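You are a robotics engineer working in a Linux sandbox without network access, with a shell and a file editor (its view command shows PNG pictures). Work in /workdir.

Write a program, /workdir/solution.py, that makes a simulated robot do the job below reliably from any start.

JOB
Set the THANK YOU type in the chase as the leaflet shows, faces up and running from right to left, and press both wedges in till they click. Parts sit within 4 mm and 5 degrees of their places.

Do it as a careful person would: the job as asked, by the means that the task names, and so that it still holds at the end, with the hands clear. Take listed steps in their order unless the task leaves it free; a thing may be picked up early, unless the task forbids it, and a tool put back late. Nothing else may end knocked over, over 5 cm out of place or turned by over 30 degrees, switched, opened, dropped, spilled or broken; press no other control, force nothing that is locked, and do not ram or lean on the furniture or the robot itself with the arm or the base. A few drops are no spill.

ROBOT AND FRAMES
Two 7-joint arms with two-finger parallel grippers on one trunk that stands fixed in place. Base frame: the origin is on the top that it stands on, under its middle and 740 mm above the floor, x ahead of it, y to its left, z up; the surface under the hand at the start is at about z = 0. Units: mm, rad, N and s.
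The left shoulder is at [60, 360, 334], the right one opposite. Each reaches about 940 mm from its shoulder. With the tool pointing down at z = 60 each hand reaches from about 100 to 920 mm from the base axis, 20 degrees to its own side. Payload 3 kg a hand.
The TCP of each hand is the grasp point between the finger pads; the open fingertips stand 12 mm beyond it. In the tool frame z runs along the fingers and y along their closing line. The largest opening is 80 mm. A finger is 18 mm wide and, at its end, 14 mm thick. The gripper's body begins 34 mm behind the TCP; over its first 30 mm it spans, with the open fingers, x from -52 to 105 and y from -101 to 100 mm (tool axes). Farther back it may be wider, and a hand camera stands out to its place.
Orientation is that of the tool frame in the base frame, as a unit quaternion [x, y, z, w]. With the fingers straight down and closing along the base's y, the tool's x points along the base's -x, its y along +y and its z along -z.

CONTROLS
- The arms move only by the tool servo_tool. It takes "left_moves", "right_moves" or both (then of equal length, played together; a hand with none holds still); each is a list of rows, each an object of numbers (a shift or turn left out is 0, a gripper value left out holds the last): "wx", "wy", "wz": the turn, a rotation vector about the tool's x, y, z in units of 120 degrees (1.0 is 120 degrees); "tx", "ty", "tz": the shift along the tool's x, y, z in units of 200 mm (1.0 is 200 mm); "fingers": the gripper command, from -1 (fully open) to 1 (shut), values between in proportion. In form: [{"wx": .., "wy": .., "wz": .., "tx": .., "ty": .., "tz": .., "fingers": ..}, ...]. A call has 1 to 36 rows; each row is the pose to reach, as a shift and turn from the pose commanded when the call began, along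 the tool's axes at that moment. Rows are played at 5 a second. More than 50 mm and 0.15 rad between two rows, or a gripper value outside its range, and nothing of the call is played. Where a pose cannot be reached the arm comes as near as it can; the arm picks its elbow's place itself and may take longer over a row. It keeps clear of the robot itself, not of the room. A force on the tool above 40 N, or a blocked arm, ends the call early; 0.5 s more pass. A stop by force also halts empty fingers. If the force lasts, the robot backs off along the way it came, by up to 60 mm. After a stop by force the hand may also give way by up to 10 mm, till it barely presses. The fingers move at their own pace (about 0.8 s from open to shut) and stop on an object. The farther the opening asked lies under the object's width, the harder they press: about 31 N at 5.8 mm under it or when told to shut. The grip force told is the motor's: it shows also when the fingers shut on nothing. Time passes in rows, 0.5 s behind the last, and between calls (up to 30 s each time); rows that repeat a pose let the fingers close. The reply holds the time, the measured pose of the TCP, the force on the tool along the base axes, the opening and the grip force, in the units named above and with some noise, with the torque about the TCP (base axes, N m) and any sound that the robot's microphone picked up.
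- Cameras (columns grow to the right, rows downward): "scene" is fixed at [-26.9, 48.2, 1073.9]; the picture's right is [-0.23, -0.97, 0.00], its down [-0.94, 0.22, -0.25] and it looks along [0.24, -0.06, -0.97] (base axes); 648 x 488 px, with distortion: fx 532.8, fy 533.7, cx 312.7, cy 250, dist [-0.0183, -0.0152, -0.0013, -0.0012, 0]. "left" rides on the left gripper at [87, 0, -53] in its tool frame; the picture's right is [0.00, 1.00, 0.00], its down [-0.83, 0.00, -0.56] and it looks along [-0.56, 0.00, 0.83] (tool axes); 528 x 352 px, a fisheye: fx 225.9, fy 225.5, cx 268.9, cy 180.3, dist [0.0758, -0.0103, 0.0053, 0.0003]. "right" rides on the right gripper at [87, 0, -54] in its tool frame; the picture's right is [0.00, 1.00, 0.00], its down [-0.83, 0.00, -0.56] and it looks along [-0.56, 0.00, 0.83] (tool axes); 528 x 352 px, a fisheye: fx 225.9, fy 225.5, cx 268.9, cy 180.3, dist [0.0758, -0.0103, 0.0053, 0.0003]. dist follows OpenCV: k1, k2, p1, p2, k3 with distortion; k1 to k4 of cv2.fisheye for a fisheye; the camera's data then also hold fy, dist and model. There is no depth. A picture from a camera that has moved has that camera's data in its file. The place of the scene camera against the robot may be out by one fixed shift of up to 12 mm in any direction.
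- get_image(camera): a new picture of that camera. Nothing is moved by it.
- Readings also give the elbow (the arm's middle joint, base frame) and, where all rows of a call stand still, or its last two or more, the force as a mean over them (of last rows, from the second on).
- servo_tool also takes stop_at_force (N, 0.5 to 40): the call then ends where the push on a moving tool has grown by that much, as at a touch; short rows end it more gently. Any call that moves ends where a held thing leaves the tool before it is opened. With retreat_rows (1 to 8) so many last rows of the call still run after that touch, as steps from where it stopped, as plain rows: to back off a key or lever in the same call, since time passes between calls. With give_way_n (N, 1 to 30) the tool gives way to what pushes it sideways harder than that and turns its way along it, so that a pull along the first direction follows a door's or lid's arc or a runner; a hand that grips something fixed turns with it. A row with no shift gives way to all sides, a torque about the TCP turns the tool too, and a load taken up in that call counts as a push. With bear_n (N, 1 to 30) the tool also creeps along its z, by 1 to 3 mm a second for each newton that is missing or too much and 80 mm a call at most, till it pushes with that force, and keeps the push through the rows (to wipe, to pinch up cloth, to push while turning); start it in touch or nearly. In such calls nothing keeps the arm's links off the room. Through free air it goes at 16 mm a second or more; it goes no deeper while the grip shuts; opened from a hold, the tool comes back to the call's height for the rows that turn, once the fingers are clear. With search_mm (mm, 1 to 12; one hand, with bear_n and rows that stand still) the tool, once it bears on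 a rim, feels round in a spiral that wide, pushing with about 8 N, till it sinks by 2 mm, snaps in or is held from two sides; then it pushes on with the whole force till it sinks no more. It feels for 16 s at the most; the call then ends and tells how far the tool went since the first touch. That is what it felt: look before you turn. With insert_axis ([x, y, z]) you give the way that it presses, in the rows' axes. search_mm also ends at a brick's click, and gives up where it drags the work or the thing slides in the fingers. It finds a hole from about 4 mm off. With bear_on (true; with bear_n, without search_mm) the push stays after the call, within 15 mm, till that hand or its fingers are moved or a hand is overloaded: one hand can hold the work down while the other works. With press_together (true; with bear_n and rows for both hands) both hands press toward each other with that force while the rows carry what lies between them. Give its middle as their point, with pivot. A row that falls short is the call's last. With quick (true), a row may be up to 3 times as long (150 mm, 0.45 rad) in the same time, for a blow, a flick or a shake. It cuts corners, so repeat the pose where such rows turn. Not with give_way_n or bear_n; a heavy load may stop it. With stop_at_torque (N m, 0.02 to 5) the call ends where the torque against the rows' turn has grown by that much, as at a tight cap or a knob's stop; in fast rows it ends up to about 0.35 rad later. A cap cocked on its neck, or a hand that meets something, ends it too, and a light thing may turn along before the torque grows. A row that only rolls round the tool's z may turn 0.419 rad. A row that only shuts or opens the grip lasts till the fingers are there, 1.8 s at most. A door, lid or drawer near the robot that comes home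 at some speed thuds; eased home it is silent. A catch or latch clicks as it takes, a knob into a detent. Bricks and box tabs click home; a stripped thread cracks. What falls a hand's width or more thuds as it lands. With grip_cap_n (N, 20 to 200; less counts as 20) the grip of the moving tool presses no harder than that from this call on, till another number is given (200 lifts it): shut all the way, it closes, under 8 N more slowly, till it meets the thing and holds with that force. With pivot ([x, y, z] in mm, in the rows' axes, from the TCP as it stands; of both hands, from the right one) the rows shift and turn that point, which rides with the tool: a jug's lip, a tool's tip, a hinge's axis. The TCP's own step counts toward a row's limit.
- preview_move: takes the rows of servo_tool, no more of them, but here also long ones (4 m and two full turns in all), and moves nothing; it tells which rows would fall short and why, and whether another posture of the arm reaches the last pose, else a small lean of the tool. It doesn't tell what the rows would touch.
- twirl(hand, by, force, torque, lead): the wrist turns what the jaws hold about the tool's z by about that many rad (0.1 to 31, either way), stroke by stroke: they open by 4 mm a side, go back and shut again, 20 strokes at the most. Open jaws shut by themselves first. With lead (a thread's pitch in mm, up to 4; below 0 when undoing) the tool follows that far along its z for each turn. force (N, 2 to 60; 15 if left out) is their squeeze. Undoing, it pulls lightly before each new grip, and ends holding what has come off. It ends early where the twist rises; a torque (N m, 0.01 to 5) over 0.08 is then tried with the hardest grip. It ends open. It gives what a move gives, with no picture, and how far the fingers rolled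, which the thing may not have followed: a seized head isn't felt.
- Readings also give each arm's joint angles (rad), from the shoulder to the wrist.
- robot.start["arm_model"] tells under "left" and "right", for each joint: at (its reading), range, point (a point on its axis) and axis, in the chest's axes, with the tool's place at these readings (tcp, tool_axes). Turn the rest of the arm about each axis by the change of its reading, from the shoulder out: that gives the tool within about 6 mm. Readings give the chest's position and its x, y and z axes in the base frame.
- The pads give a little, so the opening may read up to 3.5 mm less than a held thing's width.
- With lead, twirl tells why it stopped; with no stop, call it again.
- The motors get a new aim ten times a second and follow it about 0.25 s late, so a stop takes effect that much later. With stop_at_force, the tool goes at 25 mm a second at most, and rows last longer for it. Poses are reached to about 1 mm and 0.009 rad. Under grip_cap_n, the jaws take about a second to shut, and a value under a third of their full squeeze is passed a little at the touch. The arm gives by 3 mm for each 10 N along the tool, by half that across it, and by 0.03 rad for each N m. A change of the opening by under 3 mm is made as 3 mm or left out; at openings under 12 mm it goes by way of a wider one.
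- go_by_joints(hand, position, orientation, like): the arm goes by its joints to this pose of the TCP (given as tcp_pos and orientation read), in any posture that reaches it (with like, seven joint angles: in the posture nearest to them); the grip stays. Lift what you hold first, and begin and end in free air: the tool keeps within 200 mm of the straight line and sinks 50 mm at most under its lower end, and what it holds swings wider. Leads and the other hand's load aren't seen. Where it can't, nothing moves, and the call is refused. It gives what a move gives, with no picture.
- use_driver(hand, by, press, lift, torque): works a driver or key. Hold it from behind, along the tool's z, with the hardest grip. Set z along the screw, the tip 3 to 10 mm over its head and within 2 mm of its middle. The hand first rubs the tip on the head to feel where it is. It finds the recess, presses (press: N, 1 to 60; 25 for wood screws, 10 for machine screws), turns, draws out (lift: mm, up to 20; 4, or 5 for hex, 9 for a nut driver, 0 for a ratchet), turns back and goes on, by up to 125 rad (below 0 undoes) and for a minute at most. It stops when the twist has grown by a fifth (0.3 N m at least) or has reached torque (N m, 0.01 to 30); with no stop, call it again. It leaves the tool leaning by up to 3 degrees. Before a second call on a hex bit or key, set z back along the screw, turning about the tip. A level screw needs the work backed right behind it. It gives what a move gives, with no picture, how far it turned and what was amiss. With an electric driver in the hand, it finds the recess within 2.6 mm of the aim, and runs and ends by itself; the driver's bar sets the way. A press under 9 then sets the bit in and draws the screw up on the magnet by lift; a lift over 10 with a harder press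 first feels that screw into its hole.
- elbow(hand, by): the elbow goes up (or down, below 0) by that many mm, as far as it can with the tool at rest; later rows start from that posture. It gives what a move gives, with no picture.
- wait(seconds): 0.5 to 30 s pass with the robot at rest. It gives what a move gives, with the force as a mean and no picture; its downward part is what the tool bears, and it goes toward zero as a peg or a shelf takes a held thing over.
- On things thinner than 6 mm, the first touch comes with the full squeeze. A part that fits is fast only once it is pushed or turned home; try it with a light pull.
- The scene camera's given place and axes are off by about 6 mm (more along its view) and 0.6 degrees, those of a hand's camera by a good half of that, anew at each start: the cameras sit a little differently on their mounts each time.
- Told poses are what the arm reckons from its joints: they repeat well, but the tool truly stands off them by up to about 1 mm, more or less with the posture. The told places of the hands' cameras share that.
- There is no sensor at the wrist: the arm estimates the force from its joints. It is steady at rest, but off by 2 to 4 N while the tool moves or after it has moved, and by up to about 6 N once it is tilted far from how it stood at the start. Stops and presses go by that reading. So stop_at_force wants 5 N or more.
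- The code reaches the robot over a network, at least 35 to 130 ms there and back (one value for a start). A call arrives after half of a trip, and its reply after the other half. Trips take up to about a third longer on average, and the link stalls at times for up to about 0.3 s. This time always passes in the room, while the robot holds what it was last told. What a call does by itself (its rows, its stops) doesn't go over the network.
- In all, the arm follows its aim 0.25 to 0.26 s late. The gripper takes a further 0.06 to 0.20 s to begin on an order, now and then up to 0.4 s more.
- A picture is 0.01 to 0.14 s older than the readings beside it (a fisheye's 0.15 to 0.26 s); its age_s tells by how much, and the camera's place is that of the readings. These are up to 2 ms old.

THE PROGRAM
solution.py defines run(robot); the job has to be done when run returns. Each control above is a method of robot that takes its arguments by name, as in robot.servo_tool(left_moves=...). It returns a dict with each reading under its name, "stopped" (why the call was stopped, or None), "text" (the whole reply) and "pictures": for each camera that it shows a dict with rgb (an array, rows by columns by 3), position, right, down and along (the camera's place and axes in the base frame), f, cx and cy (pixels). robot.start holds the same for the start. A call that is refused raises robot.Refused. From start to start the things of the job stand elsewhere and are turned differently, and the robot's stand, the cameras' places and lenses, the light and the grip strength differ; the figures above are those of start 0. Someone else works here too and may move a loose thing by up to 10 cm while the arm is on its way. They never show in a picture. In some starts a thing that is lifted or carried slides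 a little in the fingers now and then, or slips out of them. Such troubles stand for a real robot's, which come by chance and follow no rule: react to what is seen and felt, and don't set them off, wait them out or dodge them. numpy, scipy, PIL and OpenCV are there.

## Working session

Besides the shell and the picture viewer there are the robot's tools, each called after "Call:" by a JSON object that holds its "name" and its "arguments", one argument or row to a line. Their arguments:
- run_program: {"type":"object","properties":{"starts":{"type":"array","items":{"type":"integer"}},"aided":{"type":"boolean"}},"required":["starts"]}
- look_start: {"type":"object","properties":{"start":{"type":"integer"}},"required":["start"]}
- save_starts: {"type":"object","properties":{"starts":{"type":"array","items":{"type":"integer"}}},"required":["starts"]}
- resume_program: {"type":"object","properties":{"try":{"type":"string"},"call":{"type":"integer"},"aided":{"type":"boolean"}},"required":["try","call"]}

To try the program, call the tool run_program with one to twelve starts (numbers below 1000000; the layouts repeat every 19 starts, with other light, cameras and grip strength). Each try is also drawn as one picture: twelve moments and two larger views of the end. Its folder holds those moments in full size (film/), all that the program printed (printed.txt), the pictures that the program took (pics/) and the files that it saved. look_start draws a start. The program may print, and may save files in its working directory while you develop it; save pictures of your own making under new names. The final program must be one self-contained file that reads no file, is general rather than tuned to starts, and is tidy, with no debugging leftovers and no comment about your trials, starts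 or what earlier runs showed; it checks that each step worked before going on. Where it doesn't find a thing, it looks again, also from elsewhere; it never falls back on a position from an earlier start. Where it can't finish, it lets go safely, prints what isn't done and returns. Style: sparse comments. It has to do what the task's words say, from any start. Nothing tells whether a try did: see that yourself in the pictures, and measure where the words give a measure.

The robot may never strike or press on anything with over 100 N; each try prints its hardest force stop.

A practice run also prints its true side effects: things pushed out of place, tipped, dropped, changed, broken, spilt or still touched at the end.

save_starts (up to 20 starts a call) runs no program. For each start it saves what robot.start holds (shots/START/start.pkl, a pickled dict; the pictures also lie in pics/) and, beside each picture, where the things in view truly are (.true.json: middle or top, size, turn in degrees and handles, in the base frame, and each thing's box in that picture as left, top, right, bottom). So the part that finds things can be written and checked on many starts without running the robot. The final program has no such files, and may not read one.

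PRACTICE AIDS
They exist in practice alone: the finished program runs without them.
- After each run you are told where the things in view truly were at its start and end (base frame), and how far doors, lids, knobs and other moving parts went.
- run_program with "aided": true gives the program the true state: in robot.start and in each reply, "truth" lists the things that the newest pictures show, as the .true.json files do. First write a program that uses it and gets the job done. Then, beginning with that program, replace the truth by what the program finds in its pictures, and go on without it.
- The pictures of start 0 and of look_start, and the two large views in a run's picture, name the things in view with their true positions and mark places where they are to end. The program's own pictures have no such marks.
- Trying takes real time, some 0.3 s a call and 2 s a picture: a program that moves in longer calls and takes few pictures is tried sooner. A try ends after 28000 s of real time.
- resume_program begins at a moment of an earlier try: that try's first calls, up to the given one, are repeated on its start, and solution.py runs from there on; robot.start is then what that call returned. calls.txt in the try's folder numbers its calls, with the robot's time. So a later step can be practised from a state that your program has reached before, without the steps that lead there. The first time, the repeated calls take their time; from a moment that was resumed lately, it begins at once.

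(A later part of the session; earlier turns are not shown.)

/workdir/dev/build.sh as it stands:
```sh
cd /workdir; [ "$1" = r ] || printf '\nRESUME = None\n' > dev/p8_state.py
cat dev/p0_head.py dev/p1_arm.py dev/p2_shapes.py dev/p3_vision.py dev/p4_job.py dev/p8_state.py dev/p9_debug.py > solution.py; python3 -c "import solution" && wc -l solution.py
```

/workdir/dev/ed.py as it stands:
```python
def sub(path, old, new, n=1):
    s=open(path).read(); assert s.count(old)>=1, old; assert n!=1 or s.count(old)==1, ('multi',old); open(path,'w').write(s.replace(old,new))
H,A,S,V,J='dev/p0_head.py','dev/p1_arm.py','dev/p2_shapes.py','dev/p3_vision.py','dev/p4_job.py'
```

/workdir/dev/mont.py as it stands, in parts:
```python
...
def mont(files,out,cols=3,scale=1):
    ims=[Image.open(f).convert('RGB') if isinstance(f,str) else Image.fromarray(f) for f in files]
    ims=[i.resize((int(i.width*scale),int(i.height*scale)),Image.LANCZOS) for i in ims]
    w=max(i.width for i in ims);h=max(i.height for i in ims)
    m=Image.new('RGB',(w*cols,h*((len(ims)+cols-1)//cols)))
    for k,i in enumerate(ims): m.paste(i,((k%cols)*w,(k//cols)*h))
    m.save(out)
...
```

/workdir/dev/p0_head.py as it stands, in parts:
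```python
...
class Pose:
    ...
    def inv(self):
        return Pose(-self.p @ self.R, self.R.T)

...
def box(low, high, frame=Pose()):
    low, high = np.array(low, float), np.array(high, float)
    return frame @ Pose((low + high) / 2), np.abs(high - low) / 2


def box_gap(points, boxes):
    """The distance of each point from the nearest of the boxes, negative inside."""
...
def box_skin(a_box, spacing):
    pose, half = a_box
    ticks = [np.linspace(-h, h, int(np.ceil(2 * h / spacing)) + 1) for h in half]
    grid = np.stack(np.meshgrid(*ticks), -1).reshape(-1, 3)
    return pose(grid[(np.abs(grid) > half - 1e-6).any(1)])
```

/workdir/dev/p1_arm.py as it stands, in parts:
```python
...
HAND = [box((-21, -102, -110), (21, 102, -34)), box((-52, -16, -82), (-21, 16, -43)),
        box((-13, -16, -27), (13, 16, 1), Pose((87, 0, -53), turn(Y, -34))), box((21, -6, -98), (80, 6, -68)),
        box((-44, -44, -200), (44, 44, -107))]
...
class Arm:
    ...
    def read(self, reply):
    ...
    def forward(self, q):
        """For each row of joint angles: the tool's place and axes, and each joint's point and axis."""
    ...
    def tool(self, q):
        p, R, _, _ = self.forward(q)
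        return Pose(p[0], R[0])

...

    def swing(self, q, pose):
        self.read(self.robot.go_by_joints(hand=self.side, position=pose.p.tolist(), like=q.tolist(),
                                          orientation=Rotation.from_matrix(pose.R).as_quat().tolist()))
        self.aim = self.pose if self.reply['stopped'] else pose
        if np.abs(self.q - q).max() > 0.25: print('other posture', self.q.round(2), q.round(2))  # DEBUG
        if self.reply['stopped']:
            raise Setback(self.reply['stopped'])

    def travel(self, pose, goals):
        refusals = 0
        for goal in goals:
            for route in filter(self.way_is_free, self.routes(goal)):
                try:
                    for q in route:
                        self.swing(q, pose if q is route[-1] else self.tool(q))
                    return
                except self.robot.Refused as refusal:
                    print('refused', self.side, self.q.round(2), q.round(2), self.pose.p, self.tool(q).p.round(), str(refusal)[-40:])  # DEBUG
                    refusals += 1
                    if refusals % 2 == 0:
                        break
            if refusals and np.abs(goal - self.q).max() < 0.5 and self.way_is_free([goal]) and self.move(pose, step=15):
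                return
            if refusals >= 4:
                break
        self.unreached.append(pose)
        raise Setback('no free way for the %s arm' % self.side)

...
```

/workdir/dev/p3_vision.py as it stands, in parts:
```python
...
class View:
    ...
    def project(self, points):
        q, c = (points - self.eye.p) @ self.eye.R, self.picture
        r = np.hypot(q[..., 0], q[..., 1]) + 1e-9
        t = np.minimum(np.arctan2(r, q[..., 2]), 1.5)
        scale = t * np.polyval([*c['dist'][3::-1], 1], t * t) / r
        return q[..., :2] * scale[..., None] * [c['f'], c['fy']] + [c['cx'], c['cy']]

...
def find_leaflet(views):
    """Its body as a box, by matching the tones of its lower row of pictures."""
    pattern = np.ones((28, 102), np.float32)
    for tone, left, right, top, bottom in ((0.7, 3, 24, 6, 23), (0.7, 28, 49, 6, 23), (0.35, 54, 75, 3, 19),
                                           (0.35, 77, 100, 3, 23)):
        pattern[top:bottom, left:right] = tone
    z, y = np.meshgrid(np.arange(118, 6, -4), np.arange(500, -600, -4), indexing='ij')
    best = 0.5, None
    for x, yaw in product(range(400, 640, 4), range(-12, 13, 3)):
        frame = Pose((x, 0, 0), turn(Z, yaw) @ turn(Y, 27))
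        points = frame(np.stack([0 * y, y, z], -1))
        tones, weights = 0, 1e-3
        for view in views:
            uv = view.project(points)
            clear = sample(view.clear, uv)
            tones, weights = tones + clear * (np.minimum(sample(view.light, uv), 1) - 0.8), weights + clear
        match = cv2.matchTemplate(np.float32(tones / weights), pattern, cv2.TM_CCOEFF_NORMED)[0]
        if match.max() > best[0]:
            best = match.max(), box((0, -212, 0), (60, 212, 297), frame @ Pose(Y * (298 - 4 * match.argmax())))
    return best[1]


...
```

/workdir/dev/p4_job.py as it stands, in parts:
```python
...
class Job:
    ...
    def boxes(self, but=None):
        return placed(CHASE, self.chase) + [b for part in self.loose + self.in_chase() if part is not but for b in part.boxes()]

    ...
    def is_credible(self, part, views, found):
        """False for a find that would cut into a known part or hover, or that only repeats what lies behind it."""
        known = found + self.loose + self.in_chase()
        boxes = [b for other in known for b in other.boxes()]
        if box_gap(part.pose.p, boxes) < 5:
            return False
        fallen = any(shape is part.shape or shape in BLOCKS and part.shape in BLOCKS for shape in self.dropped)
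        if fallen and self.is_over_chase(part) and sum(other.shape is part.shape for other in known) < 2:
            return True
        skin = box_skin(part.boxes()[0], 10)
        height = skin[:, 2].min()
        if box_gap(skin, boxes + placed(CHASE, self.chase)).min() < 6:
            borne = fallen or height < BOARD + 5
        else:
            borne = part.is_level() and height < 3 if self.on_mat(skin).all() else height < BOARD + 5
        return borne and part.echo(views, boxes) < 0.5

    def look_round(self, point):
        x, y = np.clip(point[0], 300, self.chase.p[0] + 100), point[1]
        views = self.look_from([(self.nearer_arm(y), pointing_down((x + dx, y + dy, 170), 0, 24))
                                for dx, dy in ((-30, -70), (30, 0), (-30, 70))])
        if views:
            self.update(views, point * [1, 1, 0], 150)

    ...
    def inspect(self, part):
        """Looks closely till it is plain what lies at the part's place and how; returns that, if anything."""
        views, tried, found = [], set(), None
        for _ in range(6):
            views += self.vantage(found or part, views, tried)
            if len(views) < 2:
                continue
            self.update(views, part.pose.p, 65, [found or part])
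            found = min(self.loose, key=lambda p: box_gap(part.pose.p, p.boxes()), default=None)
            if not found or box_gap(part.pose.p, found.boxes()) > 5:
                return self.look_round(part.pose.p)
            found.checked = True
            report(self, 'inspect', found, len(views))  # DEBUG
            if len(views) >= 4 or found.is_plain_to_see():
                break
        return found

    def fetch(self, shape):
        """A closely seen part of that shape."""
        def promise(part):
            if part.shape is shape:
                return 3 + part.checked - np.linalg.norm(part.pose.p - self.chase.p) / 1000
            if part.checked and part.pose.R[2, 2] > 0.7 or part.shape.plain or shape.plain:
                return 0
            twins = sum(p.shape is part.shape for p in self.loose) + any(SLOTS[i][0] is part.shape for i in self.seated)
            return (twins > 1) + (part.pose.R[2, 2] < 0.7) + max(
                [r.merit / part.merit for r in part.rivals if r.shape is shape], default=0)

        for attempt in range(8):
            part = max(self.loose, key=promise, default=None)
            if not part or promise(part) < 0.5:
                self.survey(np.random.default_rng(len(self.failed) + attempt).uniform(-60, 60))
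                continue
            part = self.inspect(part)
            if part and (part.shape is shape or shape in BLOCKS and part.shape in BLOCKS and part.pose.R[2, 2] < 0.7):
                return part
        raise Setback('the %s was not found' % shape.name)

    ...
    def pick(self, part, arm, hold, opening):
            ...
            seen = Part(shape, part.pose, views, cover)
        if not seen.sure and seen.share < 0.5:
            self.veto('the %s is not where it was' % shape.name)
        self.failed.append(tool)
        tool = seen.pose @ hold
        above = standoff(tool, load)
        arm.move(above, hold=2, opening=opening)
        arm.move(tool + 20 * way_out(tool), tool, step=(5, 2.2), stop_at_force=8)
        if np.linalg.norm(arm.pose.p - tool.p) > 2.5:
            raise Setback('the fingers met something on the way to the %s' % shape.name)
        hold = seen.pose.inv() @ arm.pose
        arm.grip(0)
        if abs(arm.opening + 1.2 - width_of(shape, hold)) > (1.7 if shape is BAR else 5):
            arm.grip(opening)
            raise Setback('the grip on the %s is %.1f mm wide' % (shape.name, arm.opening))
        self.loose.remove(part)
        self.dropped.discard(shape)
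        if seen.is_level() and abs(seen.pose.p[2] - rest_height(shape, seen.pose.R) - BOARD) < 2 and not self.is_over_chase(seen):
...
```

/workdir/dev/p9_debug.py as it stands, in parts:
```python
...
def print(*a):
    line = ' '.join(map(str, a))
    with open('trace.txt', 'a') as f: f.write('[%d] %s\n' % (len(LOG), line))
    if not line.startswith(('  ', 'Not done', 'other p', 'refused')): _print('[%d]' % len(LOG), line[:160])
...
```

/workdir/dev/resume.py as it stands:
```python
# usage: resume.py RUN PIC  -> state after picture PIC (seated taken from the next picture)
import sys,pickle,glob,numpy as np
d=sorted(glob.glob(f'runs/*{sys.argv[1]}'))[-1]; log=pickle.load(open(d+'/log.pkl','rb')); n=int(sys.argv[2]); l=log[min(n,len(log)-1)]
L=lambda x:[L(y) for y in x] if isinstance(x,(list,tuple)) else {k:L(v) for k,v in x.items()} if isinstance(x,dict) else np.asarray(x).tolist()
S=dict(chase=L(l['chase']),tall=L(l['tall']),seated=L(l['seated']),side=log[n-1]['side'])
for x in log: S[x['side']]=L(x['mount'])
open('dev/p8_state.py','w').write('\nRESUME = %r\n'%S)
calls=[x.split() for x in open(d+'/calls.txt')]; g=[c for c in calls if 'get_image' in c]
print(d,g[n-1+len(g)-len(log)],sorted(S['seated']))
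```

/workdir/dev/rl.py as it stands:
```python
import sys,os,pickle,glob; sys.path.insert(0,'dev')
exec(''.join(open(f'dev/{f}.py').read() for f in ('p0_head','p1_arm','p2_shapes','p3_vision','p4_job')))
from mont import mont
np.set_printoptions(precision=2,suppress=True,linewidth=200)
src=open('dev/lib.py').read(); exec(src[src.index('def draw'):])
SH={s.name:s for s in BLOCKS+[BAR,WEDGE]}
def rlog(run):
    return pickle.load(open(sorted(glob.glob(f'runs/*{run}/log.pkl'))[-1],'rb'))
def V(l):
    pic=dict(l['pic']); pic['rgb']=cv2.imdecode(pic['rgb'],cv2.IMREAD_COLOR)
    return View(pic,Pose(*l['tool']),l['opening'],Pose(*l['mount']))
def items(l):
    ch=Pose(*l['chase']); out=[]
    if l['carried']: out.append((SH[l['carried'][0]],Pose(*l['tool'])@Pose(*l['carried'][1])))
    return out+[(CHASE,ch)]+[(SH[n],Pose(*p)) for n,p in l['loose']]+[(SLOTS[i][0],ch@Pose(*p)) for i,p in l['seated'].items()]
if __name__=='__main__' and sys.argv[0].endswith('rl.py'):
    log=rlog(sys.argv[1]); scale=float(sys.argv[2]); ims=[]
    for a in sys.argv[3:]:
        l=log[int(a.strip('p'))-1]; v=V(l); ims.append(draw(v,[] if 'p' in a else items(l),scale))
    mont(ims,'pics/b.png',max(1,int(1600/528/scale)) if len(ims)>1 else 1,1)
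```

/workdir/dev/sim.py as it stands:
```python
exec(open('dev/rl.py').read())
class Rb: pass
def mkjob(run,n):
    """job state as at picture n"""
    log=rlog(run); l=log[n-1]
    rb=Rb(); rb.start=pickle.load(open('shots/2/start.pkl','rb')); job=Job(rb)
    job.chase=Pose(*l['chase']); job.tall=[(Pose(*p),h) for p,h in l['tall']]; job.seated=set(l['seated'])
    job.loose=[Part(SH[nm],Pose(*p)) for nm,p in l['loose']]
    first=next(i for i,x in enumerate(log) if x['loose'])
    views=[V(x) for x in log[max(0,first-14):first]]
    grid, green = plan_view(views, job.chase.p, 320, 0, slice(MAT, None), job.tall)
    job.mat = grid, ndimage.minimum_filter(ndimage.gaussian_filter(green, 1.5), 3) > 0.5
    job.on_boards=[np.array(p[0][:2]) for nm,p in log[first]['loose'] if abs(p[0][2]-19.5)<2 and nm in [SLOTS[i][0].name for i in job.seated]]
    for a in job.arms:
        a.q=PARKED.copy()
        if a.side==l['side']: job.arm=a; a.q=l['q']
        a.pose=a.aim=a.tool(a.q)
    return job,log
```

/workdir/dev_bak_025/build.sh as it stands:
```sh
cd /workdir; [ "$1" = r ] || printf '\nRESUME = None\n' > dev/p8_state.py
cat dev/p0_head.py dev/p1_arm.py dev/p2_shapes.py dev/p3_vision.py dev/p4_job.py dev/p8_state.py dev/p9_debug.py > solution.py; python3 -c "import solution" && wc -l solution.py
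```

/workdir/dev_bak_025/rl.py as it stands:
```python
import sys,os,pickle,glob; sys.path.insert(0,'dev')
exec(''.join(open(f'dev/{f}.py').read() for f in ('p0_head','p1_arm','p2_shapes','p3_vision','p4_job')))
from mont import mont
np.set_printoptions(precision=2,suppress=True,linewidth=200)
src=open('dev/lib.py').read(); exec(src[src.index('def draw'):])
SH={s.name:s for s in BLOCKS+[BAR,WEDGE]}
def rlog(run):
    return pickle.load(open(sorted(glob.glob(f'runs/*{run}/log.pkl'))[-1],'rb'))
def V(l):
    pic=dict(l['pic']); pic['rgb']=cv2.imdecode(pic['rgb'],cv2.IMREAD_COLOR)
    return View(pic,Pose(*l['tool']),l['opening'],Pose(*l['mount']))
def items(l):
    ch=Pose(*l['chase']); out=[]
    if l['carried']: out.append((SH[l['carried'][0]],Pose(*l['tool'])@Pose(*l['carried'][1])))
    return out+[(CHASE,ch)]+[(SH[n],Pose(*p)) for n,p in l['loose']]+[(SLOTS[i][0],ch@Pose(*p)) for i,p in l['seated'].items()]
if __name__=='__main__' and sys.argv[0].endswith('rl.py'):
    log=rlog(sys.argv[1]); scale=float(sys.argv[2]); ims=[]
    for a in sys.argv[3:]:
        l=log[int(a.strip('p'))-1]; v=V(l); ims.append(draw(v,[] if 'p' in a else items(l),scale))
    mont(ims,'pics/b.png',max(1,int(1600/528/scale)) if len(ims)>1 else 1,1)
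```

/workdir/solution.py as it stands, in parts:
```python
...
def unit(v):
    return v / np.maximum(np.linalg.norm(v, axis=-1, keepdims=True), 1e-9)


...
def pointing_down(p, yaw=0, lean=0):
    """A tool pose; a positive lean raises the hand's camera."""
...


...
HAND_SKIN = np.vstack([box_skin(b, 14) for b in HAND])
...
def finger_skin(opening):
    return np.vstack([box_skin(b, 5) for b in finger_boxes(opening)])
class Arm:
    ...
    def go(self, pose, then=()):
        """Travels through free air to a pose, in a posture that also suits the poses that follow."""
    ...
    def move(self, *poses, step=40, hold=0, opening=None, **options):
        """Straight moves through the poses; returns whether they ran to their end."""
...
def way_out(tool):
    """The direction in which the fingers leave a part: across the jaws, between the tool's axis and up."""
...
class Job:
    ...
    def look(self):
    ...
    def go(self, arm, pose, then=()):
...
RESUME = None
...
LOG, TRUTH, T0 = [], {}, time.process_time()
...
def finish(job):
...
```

```bash
cd /workdir; cp -r dev dev_bak_028; cat > dev/e1.py <<'E'
import sys; sys.path.insert(0,'dev')
from ed import *
sub(A,'''    def swing(self, q, pose):''','''    def stages(self, route):
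        """The route, split where the tool would swing so far from a straight line that the robot takes another way."""
        stops = [self.q]
        for q in route:
            p = self.forward(np.linspace(stops[-1], q, 9))[0]
            bulge, sag = np.linalg.norm(p - np.linspace(p[0], p[-1], 9), axis=1).max(), p[[0, -1], 2].min() - p[:, 2].min()
            stops += list(np.linspace(stops[-1], q, 2 + int(max(bulge / 160, sag / 35)))[1:])
        return stops[1:]

    def swing(self, q, pose):''')
sub(A,'''                    for q in route:
                        self.swing(q, pose if q is route[-1] else self.tool(q))
                    return''','''                    for q in self.stages(route)[:-1]:
                        self.swing(q, self.tool(q))
                    return self.swing(goal, pose)''')
sub(A,"print('refused', self.side, self.q.round(2), q.round(2), self.pose.p, self.tool(q).p.round(), str(refusal)[-40:])","print('refused', self.side, self.q.round(2), goal.round(2), self.pose.p, pose.p.round(), str(refusal)[-40:])")
sub(V,"box((0, -212, 0), (60, 212, 297)","box((0, -212, 0), (180, 212, 297)")
sub(V,'"""Its body as a box, by','"""The standing leaflet as a box, by')
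sub(J,'''        if box_gap(part.pose.p, boxes) < 5:
            return False
''','''        skin = box_skin(part.boxes()[0], 10)
        height = skin[:, 2].min()
        if box_gap(part.pose.p, boxes) < 5 or height < -6 or box_gap(part.pose.p, self.tall) < 25:
            return False
''')
sub(J,'''        skin = box_skin(part.boxes()[0], 10)
        height = skin[:, 2].min()
        if box_gap(skin, boxes + placed''','''        if box_gap(skin, boxes + placed''')
sub(J,'''"""False for a find that would cut into a known part or hover, or that only repeats what lies behind it."""''','''"""False for a find that would cut into something or hover, or that only repeats what lies behind it."""''')
sub(J,'''                return self.look_round(part.pose.p)
''','''                self.loose = [other for other in self.loose if box_gap(part.pose.p, other.boxes()) > 25]
                return self.look_round(part.pose.p)
''')
sub(J,"if not part or promise(part) < 0.5:","if not part or promise(part) < 0.5 or attempt == 4:")
sub(J,'''        if np.linalg.norm(arm.pose.p - tool.p) > 2.5:
''','''        if arm.reply['stopped']: print('      approach', arm.pose.p - tool.p, tool.R[:, 2].round(2), opening, arm.opening, arm.force, arm.reply['text'][:300])  # DEBUG
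        if np.linalg.norm(arm.pose.p - tool.p) > 2.5:
''')
E
python3 dev/e1.py; sh dev/build.sh; python3 dev/resume.py 028_start23 97; sh dev/build.sh r; cat > dev/t32.py <<'E'
exec(open('dev/sim.py').read())
job,log=mkjob('028_start23',98)
for n in (91,94,98,105):
    l=log[n-1]; t=Pose(*l['tool']); print(n,l['side'],t.p,t.R[:,2],t.R[:,1],l['q'])
    for nm,p in l['loose']:
        P=Pose(*p); print('   ',nm,P.p,(t.inv()@P).p,(t.inv()@P).R.round(2).tolist())
E
python3 dev/t32.py; python3 dev/rl.py 028_start23 1 91 98 105 93 104 
```

```text
1752 solution.py
runs/028_start23 ['382', '714.0', 's', 'get_image'] [0, 1, 2, 3, 4, 5, 6, 7, 8, 9, 10, 11]
1752 solution.py
91 right [ 241.  -272.3   82.9] [ 0.35 -0.78 -0.51] [-0.91 -0.4  -0.02] [ 0.87  0.12  0.16  2.93 -0.92  1.11 -0.06]
    wedge [434.73 215.98  24.93] [-243.45 -373.36 -283.98] [[-0.19, -0.47, 0.86], [-0.93, 0.36, -0.01], [-0.3, -0.81, -0.51]]
    wedge [ 258.7 -310.4   16.1] [-35.94   0.27  70.25] [[-0.87, 0.0, -0.5], [0.0, 1.0, -0.0], [0.5, -0.0, -0.87]]
94 left [ 258.6 -311.6   74.8] [ 0.    0.02 -1.  ] [ 0.4  -0.92 -0.01] [ 0.83  0.91  0.57  1.52 -0.59  0.9  -1.13]
    wedge [434.73 215.98  24.93] [ 369.96 -414.     59.79] [[0.93, -0.37, 0.01], [-0.37, -0.93, -0.01], [0.01, 0.01, -1.0]]
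    wedge [ 258.62 -310.56   16.  ] [-0.22 -0.12 58.81] [[-0.0, -1.0, -0.0], [-0.0, 0.0, -1.0], [1.0, -0.0, -0.0]]
98 right [ 211.  -138.    77.2] [-0.54 -0.55 -0.64] [-0.71  0.7   0.  ] [0.82 0.29 0.08 2.53 0.08 1.2  0.06]
    wedge [434.73 215.98  24.93] [-301.57   89.05 -281.45] [[-0.63, -0.01, 0.77], [-0.01, 1.0, 0.0], [-0.77, -0.01, -0.63]]
    wedge [ 181.27 -167.13    8.11] [-26.63   0.52  76.13] [[-0.76, 0.01, -0.64], [0.0, 1.0, 0.0], [0.64, 0.0, -0.76]]
105 left [ 181.8 -167.3   74.5] [-0. -0. -1.] [ 0.7  -0.71 -0.  ] [ 1.34  0.43  0.    2.25  0.01  0.47 -1.02]
    wedge [434.73 215.98  24.93] [449.42 -94.74  48.81] [[1.0, -0.0, -0.01], [-0.0, -1.0, 0.0], [-0.01, -0.0, -1.0]]
    wedge [ 181.65 -167.25    8.  ] [ 0.06 -0.09 66.5 ] [[0.0, -0.01, 1.0], [0.0, -1.0, -0.01], [1.0, 0.0, -0.0]]
```

View /workdir/pics/b.png

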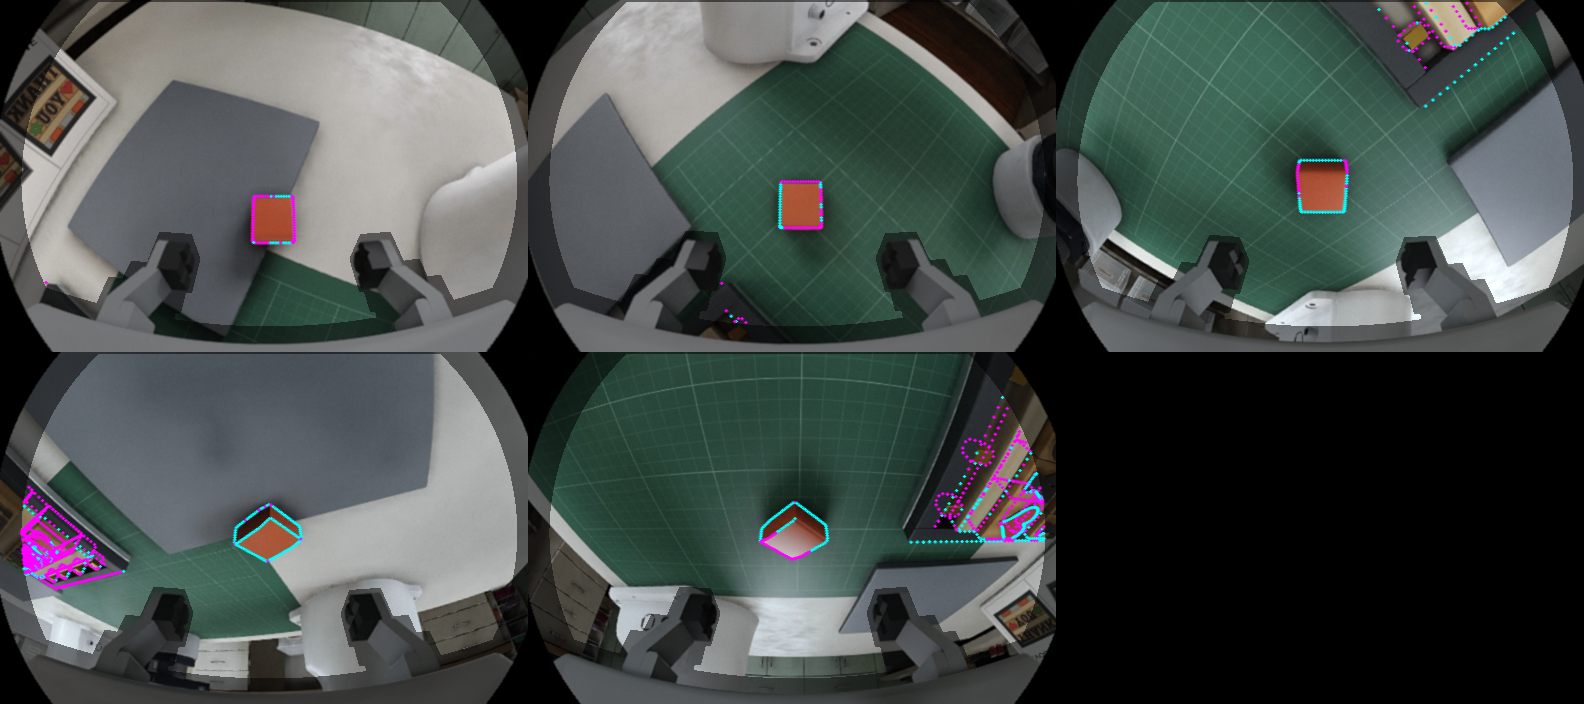

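Call:
{"name": "resume_program", "arguments": {
  "try": "028_start23",
  "call": 382,
  "aided": true
}}

```text
start 23: the program ran to its end; ended at 925 s after 107 calls; force stops 0; side effects: none; picture: runs/029_start23/film.png
truly, at the start (base frame, mm): letter t block middle [350.0, 244.0, 20.0], turned -90.0 degrees; letter h block middle [448.0, 111.0, 20.0], turned -151.0 degrees; letter a block middle [467.0, 355.0, 17.0], turned 138.0 degrees; letter n block middle [426.0, 178.0, 20.0], turned -90.0 degrees; spacer bar middle [425.0, -333.0, 16.0], turned -101.0 degrees; heart ornament middle [350.0, 178.0, 20.0], turned -90.0 degrees; letter y block middle [441.0, 255.0, 20.0], turned -169.0 degrees; letter o block middle [350.0, 112.0, 20.0], turned -90.0 degrees; flower ornament middle [274.0, 178.0, 20.0], turned -90.0 degrees; spacer bar middle [350.0, -383.0, 16.0], turned -98.0 degrees; locking wedge middle [275.0, -224.0, 16.0], turned 59.0 degrees; locking wedge middle [259.0, -310.0, 16.0], turned -156.0 degrees; type leaflet middle [591.0, -157.0, 133.0], turned -88.0 degrees; type board middle [350.0, 210.0, 4.0], turned -90.0 degrees; type chase middle [340.0, -70.0, 10.0], turned -90.0 degrees; furniture board middle [350.0, -320.0, 4.0], turned -90.0 degrees
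truly, at the end (base frame, mm): letter t block middle [387.0, -134.0, 19.0], turned -90.0 degrees; letter h block middle [387.0, -103.0, 19.0], turned 90.0 degrees; letter a block middle [387.0, -71.0, 19.0], turned -90.0 degrees; letter n block middle [387.0, -40.0, 19.0], turned -90.0 degrees; letter k block middle [387.0, -9.0, 19.0], turned -90.0 degrees; spacer bar middle [358.0, -70.0, 15.0], turned -90.0 degrees; heart ornament middle [329.0, -129.0, 19.0], turned -90.0 degrees; letter y block middle [329.0, -96.0, 19.0], turned -90.0 degrees; letter o block middle [329.0, -68.0, 19.0], turned -90.0 degrees; letter u block middle [329.0, -42.0, 19.0], turned -90.0 degrees; flower ornament middle [329.0, -10.0, 19.0], turned -90.0 degrees; spacer bar middle [300.0, -70.0, 15.0], turned -90.0 degrees; locking wedge middle [282.0, -28.0, 24.0], turned 90.0 degrees; locking wedge middle [281.0, -112.0, 24.0], turned -90.0 degrees
[32] end: seated 14 clicked 2 time 924 cpu 37
```

```bash
cd /workdir; grep -v "chase \[\|sits" runs/029_start23/trace.txt | cut -c1-420
```

```text
[14]   survey [0, 1, 2, 3, 4, 5, 6, 7, 8, 9, 10, 11] wedge(181,-167) wedge(434,215)
[16]     seen wedge [ 181.5 -167.3    8. ] yaw -45 tilt 90 0.81 0.74 rival 0.87 2 | true locking wedge [ 0.5 -1.3  0. ] yaw 135 tilt 90
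[16]     wedge set 14.0 move
[17]       pre-grasp [-0.2  0.1  0.1] 0.99 0.94
[18]       in hand [-0.3  0.1  4.1 -0.  -0.4  0. ] 0.87 0.94
[18]       put down [ 0.5 -0.6  0.1] stopped in row 18 (left hand): the force on the tool changed by as much as was asked; the commanded pose now lies on the row's line, as far along as the tool got
[20]     seen wedge [212.6  55.5  16.8] yaw 0 tilt 0 0.98 0.98 rival 0.76 2 | true locking wedge [ 0.6 -0.5 -0.2] yaw -179 tilt 0
[20]     wedge set 0.8 
[21]       pre-grasp [-0.1 -0.3 -0.1] 0.90 0.76
[22]       in hand [-0.1 -0.1 -0.9  0.   0.2 -0.1] 0.93 0.69
[22]       seat [-0.3  0.1 -0.1] None [ 0.4 -0.1 -0.4]
[22]       heard snap
[22]       pressed [-1.1 -0.7 -3.6] None [-8.6 10.  27.3]
[25]     seen wedge [435.  214.6  25. ] yaw -44 tilt 0 0.88 0.72 rival 0.82 2 | true locking wedge [ 1.  -0.4  0. ] yaw 135 tilt 0
[25]     wedge set 0.0 
[26]       pre-grasp [-0.3  0.1  0.6] 0.98 0.92
[27]       in hand [-0.2 -0.2 -0.3 -0.  -0.8  0. ] 0.94 0.45
[27]       seat [-0.5  0.2 -0.3] None [0.8 0.5 0.4]
[27]       heard snap
[27]       pressed [-0.5  0.2 -4.8] None [-6.2  9.2 30.3]
[32]   audit [0, 1, 2, 3, 4, 5, 6, 7, 8, 9, 10, 11, 12, 13] 
[32] end: seated 14 clicked 2 time 924 cpu 37
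```

```bash
cd /workdir; cat >> solution.py <<'E'

def run(robot):
    job = Job(robot)
    P = lambda t: Pose(*t)
    job.chase, job.tall = P(RESUME['chase']), [(P(p), np.array(h)) for p, h in RESUME['tall']]
    arm = job.arms[1]
    z, y = unit(np.array([-0.54, -0.55, -0.64])), unit(np.array([-0.71, 0.7, 0]))
    z = unit(z - (z @ y) * y)
    above = Pose((211, -138, 77.2), np.array([np.cross(y, z), y, z]).T)
    job.go(arm, above, [above + -70 * way_out(above)])
    arm.move(above, hold=2, opening=44)
    def low(t): return 'tips %.1f lug %.1f' % (t(finger_skin(44))[:, 2].min(), t(HAND_SKIN)[:, 2].min())
    for k in range(2):
        tool = above + -72 * way_out(above)
        arm.move(tool + 20 * way_out(tool), tool, step=(5, 2.2), stop_at_force=8)
        print(low(arm.pose), arm.pose.p, tool.p, arm.force, str(arm.reply['stopped'])[:40])
        arm.move(above, step=10)
    for lean in (50, 60, 40):
        above = pointing_down((200, -40, 70), 90, lean)
        job.go(arm, above, [above + -55 * Z])
        arm.move(above + -35 * Z, above + -65 * Z, step=(5, 1.5), stop_at_force=8)
        print(lean, low(arm.pose), arm.pose.p, arm.force, str(arm.reply['stopped'])[:40])
        arm.move(above, step=10)
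E
```

```text
(no output)
```

Call:
{"name": "resume_program", "arguments": {
  "try": "028_start23",
  "call": 382,
  "aided": true
}}

```text
start 23: the program ran to its end; ended at 759 s after 17 calls; force stops 0; side effects: none; picture: runs/030_start23/film.png
truly, at the start (base frame, mm): letter t block middle [350.0, 244.0, 20.0], turned -90.0 degrees; letter h block middle [448.0, 111.0, 20.0], turned -151.0 degrees; letter a block middle [467.0, 355.0, 17.0], turned 138.0 degrees; letter n block middle [426.0, 178.0, 20.0], turned -90.0 degrees; spacer bar middle [425.0, -333.0, 16.0], turned -101.0 degrees; heart ornament middle [350.0, 178.0, 20.0], turned -90.0 degrees; letter y block middle [441.0, 255.0, 20.0], turned -169.0 degrees; letter o block middle [350.0, 112.0, 20.0], turned -90.0 degrees; flower ornament middle [274.0, 178.0, 20.0], turned -90.0 degrees; spacer bar middle [350.0, -383.0, 16.0], turned -98.0 degrees; locking wedge middle [275.0, -224.0, 16.0], turned 59.0 degrees; locking wedge middle [259.0, -310.0, 16.0], turned -156.0 degrees; type leaflet middle [591.0, -157.0, 133.0], turned -88.0 degrees; type board middle [350.0, 210.0, 4.0], turned -90.0 degrees; type chase middle [340.0, -70.0, 10.0], turned -90.0 degrees; furniture board middle [350.0, -320.0, 4.0], turned -90.0 degrees
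truly, at the end (base frame, mm): letter t block middle [387.0, -134.0, 19.0], turned -90.0 degrees; letter h block middle [387.0, -103.0, 19.0], turned 90.0 degrees; letter a block middle [387.0, -71.0, 19.0], turned -90.0 degrees; letter n block middle [387.0, -40.0, 19.0], turned -90.0 degrees; letter k block middle [387.0, -9.0, 19.0], turned -90.0 degrees; spacer bar middle [358.0, -70.0, 15.0], turned -90.0 degrees; heart ornament middle [329.0, -129.0, 19.0], turned -90.0 degrees; letter y block middle [329.0, -96.0, 19.0], turned -90.0 degrees; letter o block middle [329.0, -68.0, 19.0], turned -90.0 degrees; letter u block middle [329.0, -42.0, 19.0], turned -90.0 degrees; flower ornament middle [329.0, -11.0, 19.0], turned -90.0 degrees; spacer bar middle [298.0, -70.0, 15.0], turned -90.0 degrees; locking wedge middle [434.0, 215.0, 25.0], turned 135.0 degrees; locking wedge middle [181.0, -166.0, 8.0], turned 135.0 degrees; type chase middle [340.0, -70.0, 10.0], turned -90.0 degrees; type board middle [350.0, 210.0, 4.0], turned -90.0 degrees
[0] tips 7.0 lug 9.0 [ 192.7 -156.7   21.7] [ 189.5 -159.8   12. ] [-0.7  0.5 -0.1] stopped in row 17 (right hand): the forc
[0] tips 4.8 lug 7.2 [ 191.2 -157.    19.5] [ 189.5 -159.8   12. ] [-1.1 -0.8 -1.2] stopped in row 19 (right hand): the forc
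[0] 50 tips 0.2 lug 2.7 [199.8 -40.3  14.8] [-1.   1.6  1.3] stopped in row 25 (right hand): the forc
[0] 60 tips 8.7 lug -0.8 [199.6 -39.5  22.5] [-0.2 -0.1  0.1] stopped in row 20 (right hand): the forc
[0] 40 tips 0.3 lug 14.6 [199.9 -39.6  15.3] [-1.6 -0.7  0.8] stopped in row 24 (right hand): the forc
```

```bash
cd /workdir; ls runs/030_start23/film; cat runs/030_start23/calls.txt | tail -18
```

```text
00_714s.png
01_714s.png
02_714s.png
03_751s.png
04_751s.png
05_751s.png
06_751s.png
07_751s.png
08_751s.png
09_759s.png
10_759s.png
11_759s.png
382 714.0 s get_image
383 716.5 s go_by_joints
384 718.0 s go_by_joints
385 720.2 s go_by_joints
386 721.7 s servo_tool
387 725.8 s servo_tool
388 727.7 s servo_tool
389 732.1 s servo_tool
390 734.1 s servo_tool
391 735.6 s go_by_joints
392 741.1 s servo_tool
393 742.8 s servo_tool
394 743.9 s go_by_joints
395 748.4 s servo_tool
396 750.0 s servo_tool
397 751.3 s go_by_joints
398 756.8 s servo_tool
399 758.5 s servo_tool
```

View /workdir/runs/030_start23/film.png

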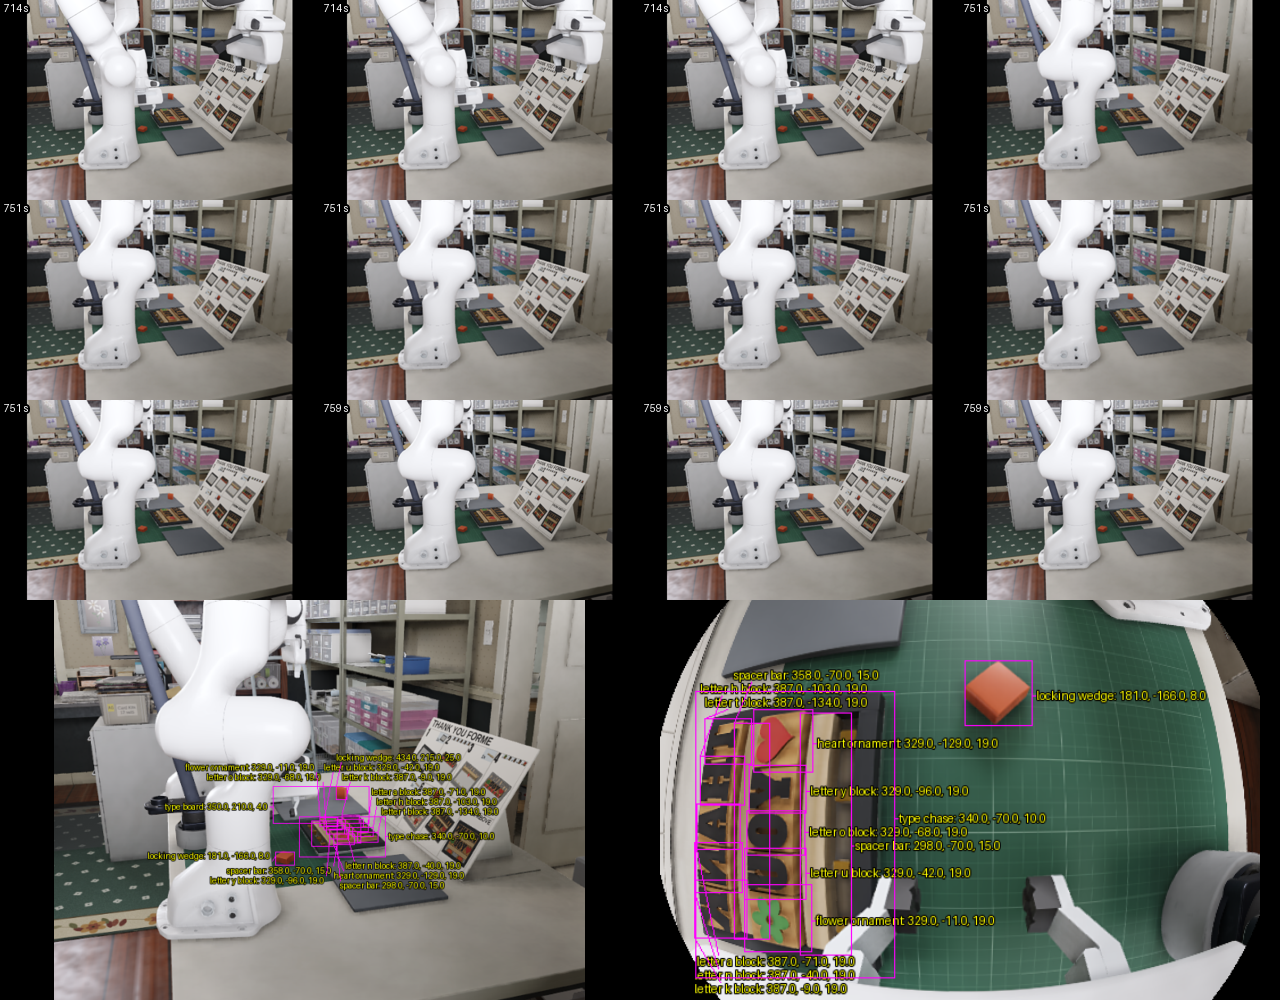

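```bash
cd /workdir; sh dev/build.sh r; cat >> solution.py <<'E'

def run(robot):
    job = Job(robot)
    P = lambda t: Pose(*t)
    job.chase, job.tall = P(RESUME['chase']), [(P(p), np.array(h)) for p, h in RESUME['tall']]
    arm = job.arms[1]
    z, y = unit(np.array([-0.54, -0.55, -0.64])), unit(np.array([-0.71, 0.7, 0]))
    z = unit(z - (z @ y) * y)
    above = Pose((211, -138, 77.2), np.array([np.cross(y, z), y, z]).T)
    job.go(arm, above, [above + -70 * way_out(above)])
    arm.move(above, hold=2, opening=44)
    def low(t): return 'tips %.1f lug %.1f' % (t(finger_skin(44))[:, 2].min(), t(HAND_SKIN)[:, 2].min())
    for d in (50, 56, 59, 62, 64, 66, 68):
        tool = above + -d * way_out(above)
        arm.move(tool, step=2, hold=3)
        print(d, low(arm.pose), arm.pose.p - tool.p, arm.force, np.array(arm.reply['right_torque']) * 100)
    arm.move(above, step=10)
    for shift in ((-30, 0, 0), (-20, 40, 0)):
        tool = above + shift + -72 * way_out(above)
        arm.move(above + shift, hold=2)
        arm.move(tool + 20 * way_out(tool), tool, step=(5, 2.2), stop_at_force=8)
        print(low(arm.pose), arm.pose.p, tool.p, arm.force, str(arm.reply['stopped'])[:40])
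        arm.move(above + shift, step=10)
E
```

```text
1752 solution.py
```

Call:
{"name": "resume_program", "arguments": {
  "try": "028_start23",
  "call": 382,
  "aided": true
}}

```text
start 23: the program ran to its end; ended at 753 s after 18 calls; force stops 0; side effects: none; picture: runs/031_start23/film.png
truly, at the start (base frame, mm): letter t block middle [350.0, 244.0, 20.0], turned -90.0 degrees; letter h block middle [448.0, 111.0, 20.0], turned -151.0 degrees; letter a block middle [467.0, 355.0, 17.0], turned 138.0 degrees; letter n block middle [426.0, 178.0, 20.0], turned -90.0 degrees; spacer bar middle [425.0, -333.0, 16.0], turned -101.0 degrees; heart ornament middle [350.0, 178.0, 20.0], turned -90.0 degrees; letter y block middle [441.0, 255.0, 20.0], turned -169.0 degrees; letter o block middle [350.0, 112.0, 20.0], turned -90.0 degrees; flower ornament middle [274.0, 178.0, 20.0], turned -90.0 degrees; spacer bar middle [350.0, -383.0, 16.0], turned -98.0 degrees; locking wedge middle [275.0, -224.0, 16.0], turned 59.0 degrees; locking wedge middle [259.0, -310.0, 16.0], turned -156.0 degrees; type leaflet middle [591.0, -157.0, 133.0], turned -88.0 degrees; type board middle [350.0, 210.0, 4.0], turned -90.0 degrees; type chase middle [340.0, -70.0, 10.0], turned -90.0 degrees; furniture board middle [350.0, -320.0, 4.0], turned -90.0 degrees
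truly, at the end (base frame, mm): letter t block middle [387.0, -134.0, 19.0], turned -90.0 degrees; letter h block middle [387.0, -103.0, 19.0], turned 90.0 degrees; letter a block middle [387.0, -71.0, 19.0], turned -90.0 degrees; letter n block middle [387.0, -40.0, 19.0], turned -90.0 degrees; letter k block middle [387.0, -9.0, 19.0], turned -90.0 degrees; spacer bar middle [358.0, -70.0, 15.0], turned -90.0 degrees; heart ornament middle [329.0, -129.0, 19.0], turned -90.0 degrees; letter y block middle [329.0, -96.0, 19.0], turned -90.0 degrees; letter o block middle [329.0, -68.0, 19.0], turned -90.0 degrees; letter u block middle [329.0, -42.0, 19.0], turned -90.0 degrees; flower ornament middle [329.0, -11.0, 19.0], turned -90.0 degrees; spacer bar middle [298.0, -70.0, 15.0], turned -90.0 degrees; locking wedge middle [434.0, 215.0, 25.0], turned 135.0 degrees; locking wedge middle [182.0, -166.0, 8.0], turned 135.0 degrees; type chase middle [340.0, -70.0, 10.0], turned -90.0 degrees; furniture board middle [350.0, -320.0, 4.0], turned -90.0 degrees
[0] 50 tips 17.7 lug 19.8 [-0.3  0.   0.4] [ 0.9  1.3 -0.8] [ 13.  13. -21.]
[0] 56 tips 11.9 lug 14.0 [ 0.  -0.2 -0. ] [-0.5  0.8  0.1] [ 17.  -2. -16.]
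[0] 59 tips 9.2 lug 11.3 [-0.4  0.2  0. ] [-1.4  0.8 -0.7] [ 13.   0. -10.]
[0] 62 tips 6.9 lug 9.0 [ 0.1 -0.   0.4] [-0.8  1.4 -0.7] [ 9.  5. -9.]
[0] 64 tips 4.8 lug 7.1 [-0.5 -0.   0.1] [-2.1  1.6  1.3] [ 16. -13.  -3.]
[0] 66 tips 3.8 lug 6.8 [-0.1  0.5  1. ] [-2.8  2.6  4.9] [ 29. -38.   4.]
[0] 68 tips 3.2 lug 6.7 [0.4 1.  2.4] [-3.7  2.5  6.9] [ 38. -56.   5.]
[0] tips 15.8 lug 17.9 [ 165.1 -153.9   30.4] [ 159.5 -159.8   12. ] [-0.3  1.9  0.2] stopped in row 13 (right hand): the forc
[0] tips 5.0 lug 7.1 [ 172.2 -117.2   19.7] [ 169.5 -119.8   12. ] [-0.2  2.   1.7] stopped in row 20 (right hand): the forc
```

```bash
cd /workdir; sh dev/build.sh r; cat >> solution.py <<'E'

def run(robot):
    job = Job(robot)
    P = lambda t: Pose(*t)
    job.chase, job.tall = P(RESUME['chase']), [(P(p), np.array(h)) for p, h in RESUME['tall']]
    for a in job.arms: a.mount = P(RESUME[a.side])
    left, right = job.arms
    job.go(right, pointing_down((340, -130, 130), -90, 0))
    out = []
    left.other.park = lambda: None
    job.go(left, pointing_down((340, 170, 260), 90, 60)) if 0 else None
    for yaw in (-90, 90):
        for lean in (-30,-45):
          pass
    for pose in (pointing_down((340, 110, 200), 90, 50), pointing_down((340, 130, 150), 90, 55)):
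        try:
            job.go(left, pose)
        except Setback as e:
            print(e); continue
        for yaw in (-90, -50, -130, 0):
            right.move(pointing_down((340, -130, 130), yaw, 0), hold=2) if abs(yaw) >= 0 else 0
            job.arm = left
            job.look(); LOG[-1]['other'] = (right.pose.p, right.pose.R)
    finish(job)
E
python3 - <<'E'
import sys; sys.argv=['x']
exec(open('/workdir/dev/p0_head.py').read())
np.set_printoptions(precision=2,suppress=True)
print(pointing_down((340,110,200),90,50).R, pointing_down((340,-130,130),-90,0).R)
E
```

```text
1752 solution.py
[[-0.   -1.   -0.  ]
 [-0.64  0.   -0.77]
 [ 0.77  0.   -0.64]] [[-0.  1.  0.]
 [ 1.  0.  0.]
 [ 0.  0. -1.]]
```

```bash
cd /workdir; sh dev/build.sh r; cat >> solution.py <<'E'

def run(robot):
    job = Job(robot)
    P = lambda t: Pose(*t)
    job.chase, job.tall = P(RESUME['chase']), [(P(p), np.array(h)) for p, h in RESUME['tall']]
    for a in job.arms: a.mount = P(RESUME[a.side])
    left, right = job.arms
    job.go(right, pointing_down((340, -130, 130), 90, 0))
    right.park = lambda: None
    job.go(left, pointing_down((340, 70, 230), -90, -45))
    left.move(pointing_down((340, 30, 220), -90, -45), hold=2)
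    for yaw in (90, 45, 0, 135):
        right.move(pointing_down((340, -130, 130), yaw, 0), hold=2)
        job.arm = left
        job.look(); LOG[-1]['other'] = (right.pose.p, right.pose.R)
    finish(job)
E
```

```text
1752 solution.py
```

Call:
{"name": "resume_program", "arguments": {
  "try": "028_start23",
  "call": 382,
  "aided": true
}}

```text
start 23: the program ran to its end; ended at 738 s after 13 calls; force stops 0; side effects: none; picture: runs/032_start23/film.png
truly, at the start (base frame, mm): letter t block middle [350.0, 244.0, 20.0], turned -90.0 degrees; letter h block middle [448.0, 111.0, 20.0], turned -151.0 degrees; letter a block middle [467.0, 355.0, 17.0], turned 138.0 degrees; letter n block middle [426.0, 178.0, 20.0], turned -90.0 degrees; spacer bar middle [425.0, -333.0, 16.0], turned -101.0 degrees; heart ornament middle [350.0, 178.0, 20.0], turned -90.0 degrees; letter y block middle [441.0, 255.0, 20.0], turned -169.0 degrees; letter o block middle [350.0, 112.0, 20.0], turned -90.0 degrees; flower ornament middle [274.0, 178.0, 20.0], turned -90.0 degrees; spacer bar middle [350.0, -383.0, 16.0], turned -98.0 degrees; locking wedge middle [275.0, -224.0, 16.0], turned 59.0 degrees; locking wedge middle [259.0, -310.0, 16.0], turned -156.0 degrees; type leaflet middle [591.0, -157.0, 133.0], turned -88.0 degrees; type board middle [350.0, 210.0, 4.0], turned -90.0 degrees; type chase middle [340.0, -70.0, 10.0], turned -90.0 degrees; furniture board middle [350.0, -320.0, 4.0], turned -90.0 degrees
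truly, at the end (base frame, mm): letter t block middle [387.0, -134.0, 19.0], turned -90.0 degrees; letter h block middle [387.0, -103.0, 19.0], turned 90.0 degrees; letter a block middle [387.0, -71.0, 19.0], turned -90.0 degrees; letter n block middle [387.0, -40.0, 19.0], turned -90.0 degrees; letter k block middle [387.0, -9.0, 19.0], turned -90.0 degrees; spacer bar middle [358.0, -70.0, 15.0], turned -90.0 degrees; heart ornament middle [329.0, -129.0, 19.0], turned -90.0 degrees; letter y block middle [329.0, -96.0, 19.0], turned -90.0 degrees; letter o block middle [329.0, -68.0, 19.0], turned -90.0 degrees; letter u block middle [329.0, -42.0, 19.0], turned -90.0 degrees; flower ornament middle [329.0, -11.0, 19.0], turned -90.0 degrees; spacer bar middle [298.0, -70.0, 15.0], turned -90.0 degrees; locking wedge middle [434.0, 215.0, 25.0], turned 135.0 degrees; locking wedge middle [181.0, -166.0, 8.0], turned 135.0 degrees; type chase middle [340.0, -70.0, 10.0], turned -90.0 degrees; furniture board middle [350.0, -320.0, 4.0], turned -90.0 degrees
[4] end: seated 0 clicked 0 time 725 cpu 0
```

```bash
cd /workdir; sh dev/build.sh; cat > dev/t33.py <<'E'
exec(open('dev/rl.py').read())
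log=rlog('032_start23'); ims=[]
for l in log:
    v=V(l); T=Pose(*l['other']); s=3
    im=cv2.resize(np.uint8(v.rgb),None,fx=s,fy=s,interpolation=cv2.INTER_CUBIC)
    for k,(pose,half) in enumerate(HAND[:2]):
        c=np.array(list(product((-1,1),repeat=3)))
        for a,b in combinations(c,2):
            if np.abs(a-b).sum()==2:
                uv=(v.project(T(pose(np.linspace(a,b,10)*half)))+.5)*s-.5
                cv2.polylines(im,[np.int32(uv)],False,(255,0,0) if k else (0,0,255),1)
    u,w=np.int32(v.project(T((0,0,-60)))*s)
    ims.append(im[max(0,w-300):max(0,w-300)+560,u-390:u+390])
mont(ims,'pics/b.png',2,1)
E
python3 dev/t33.py
```

```text
1752 solution.py
```

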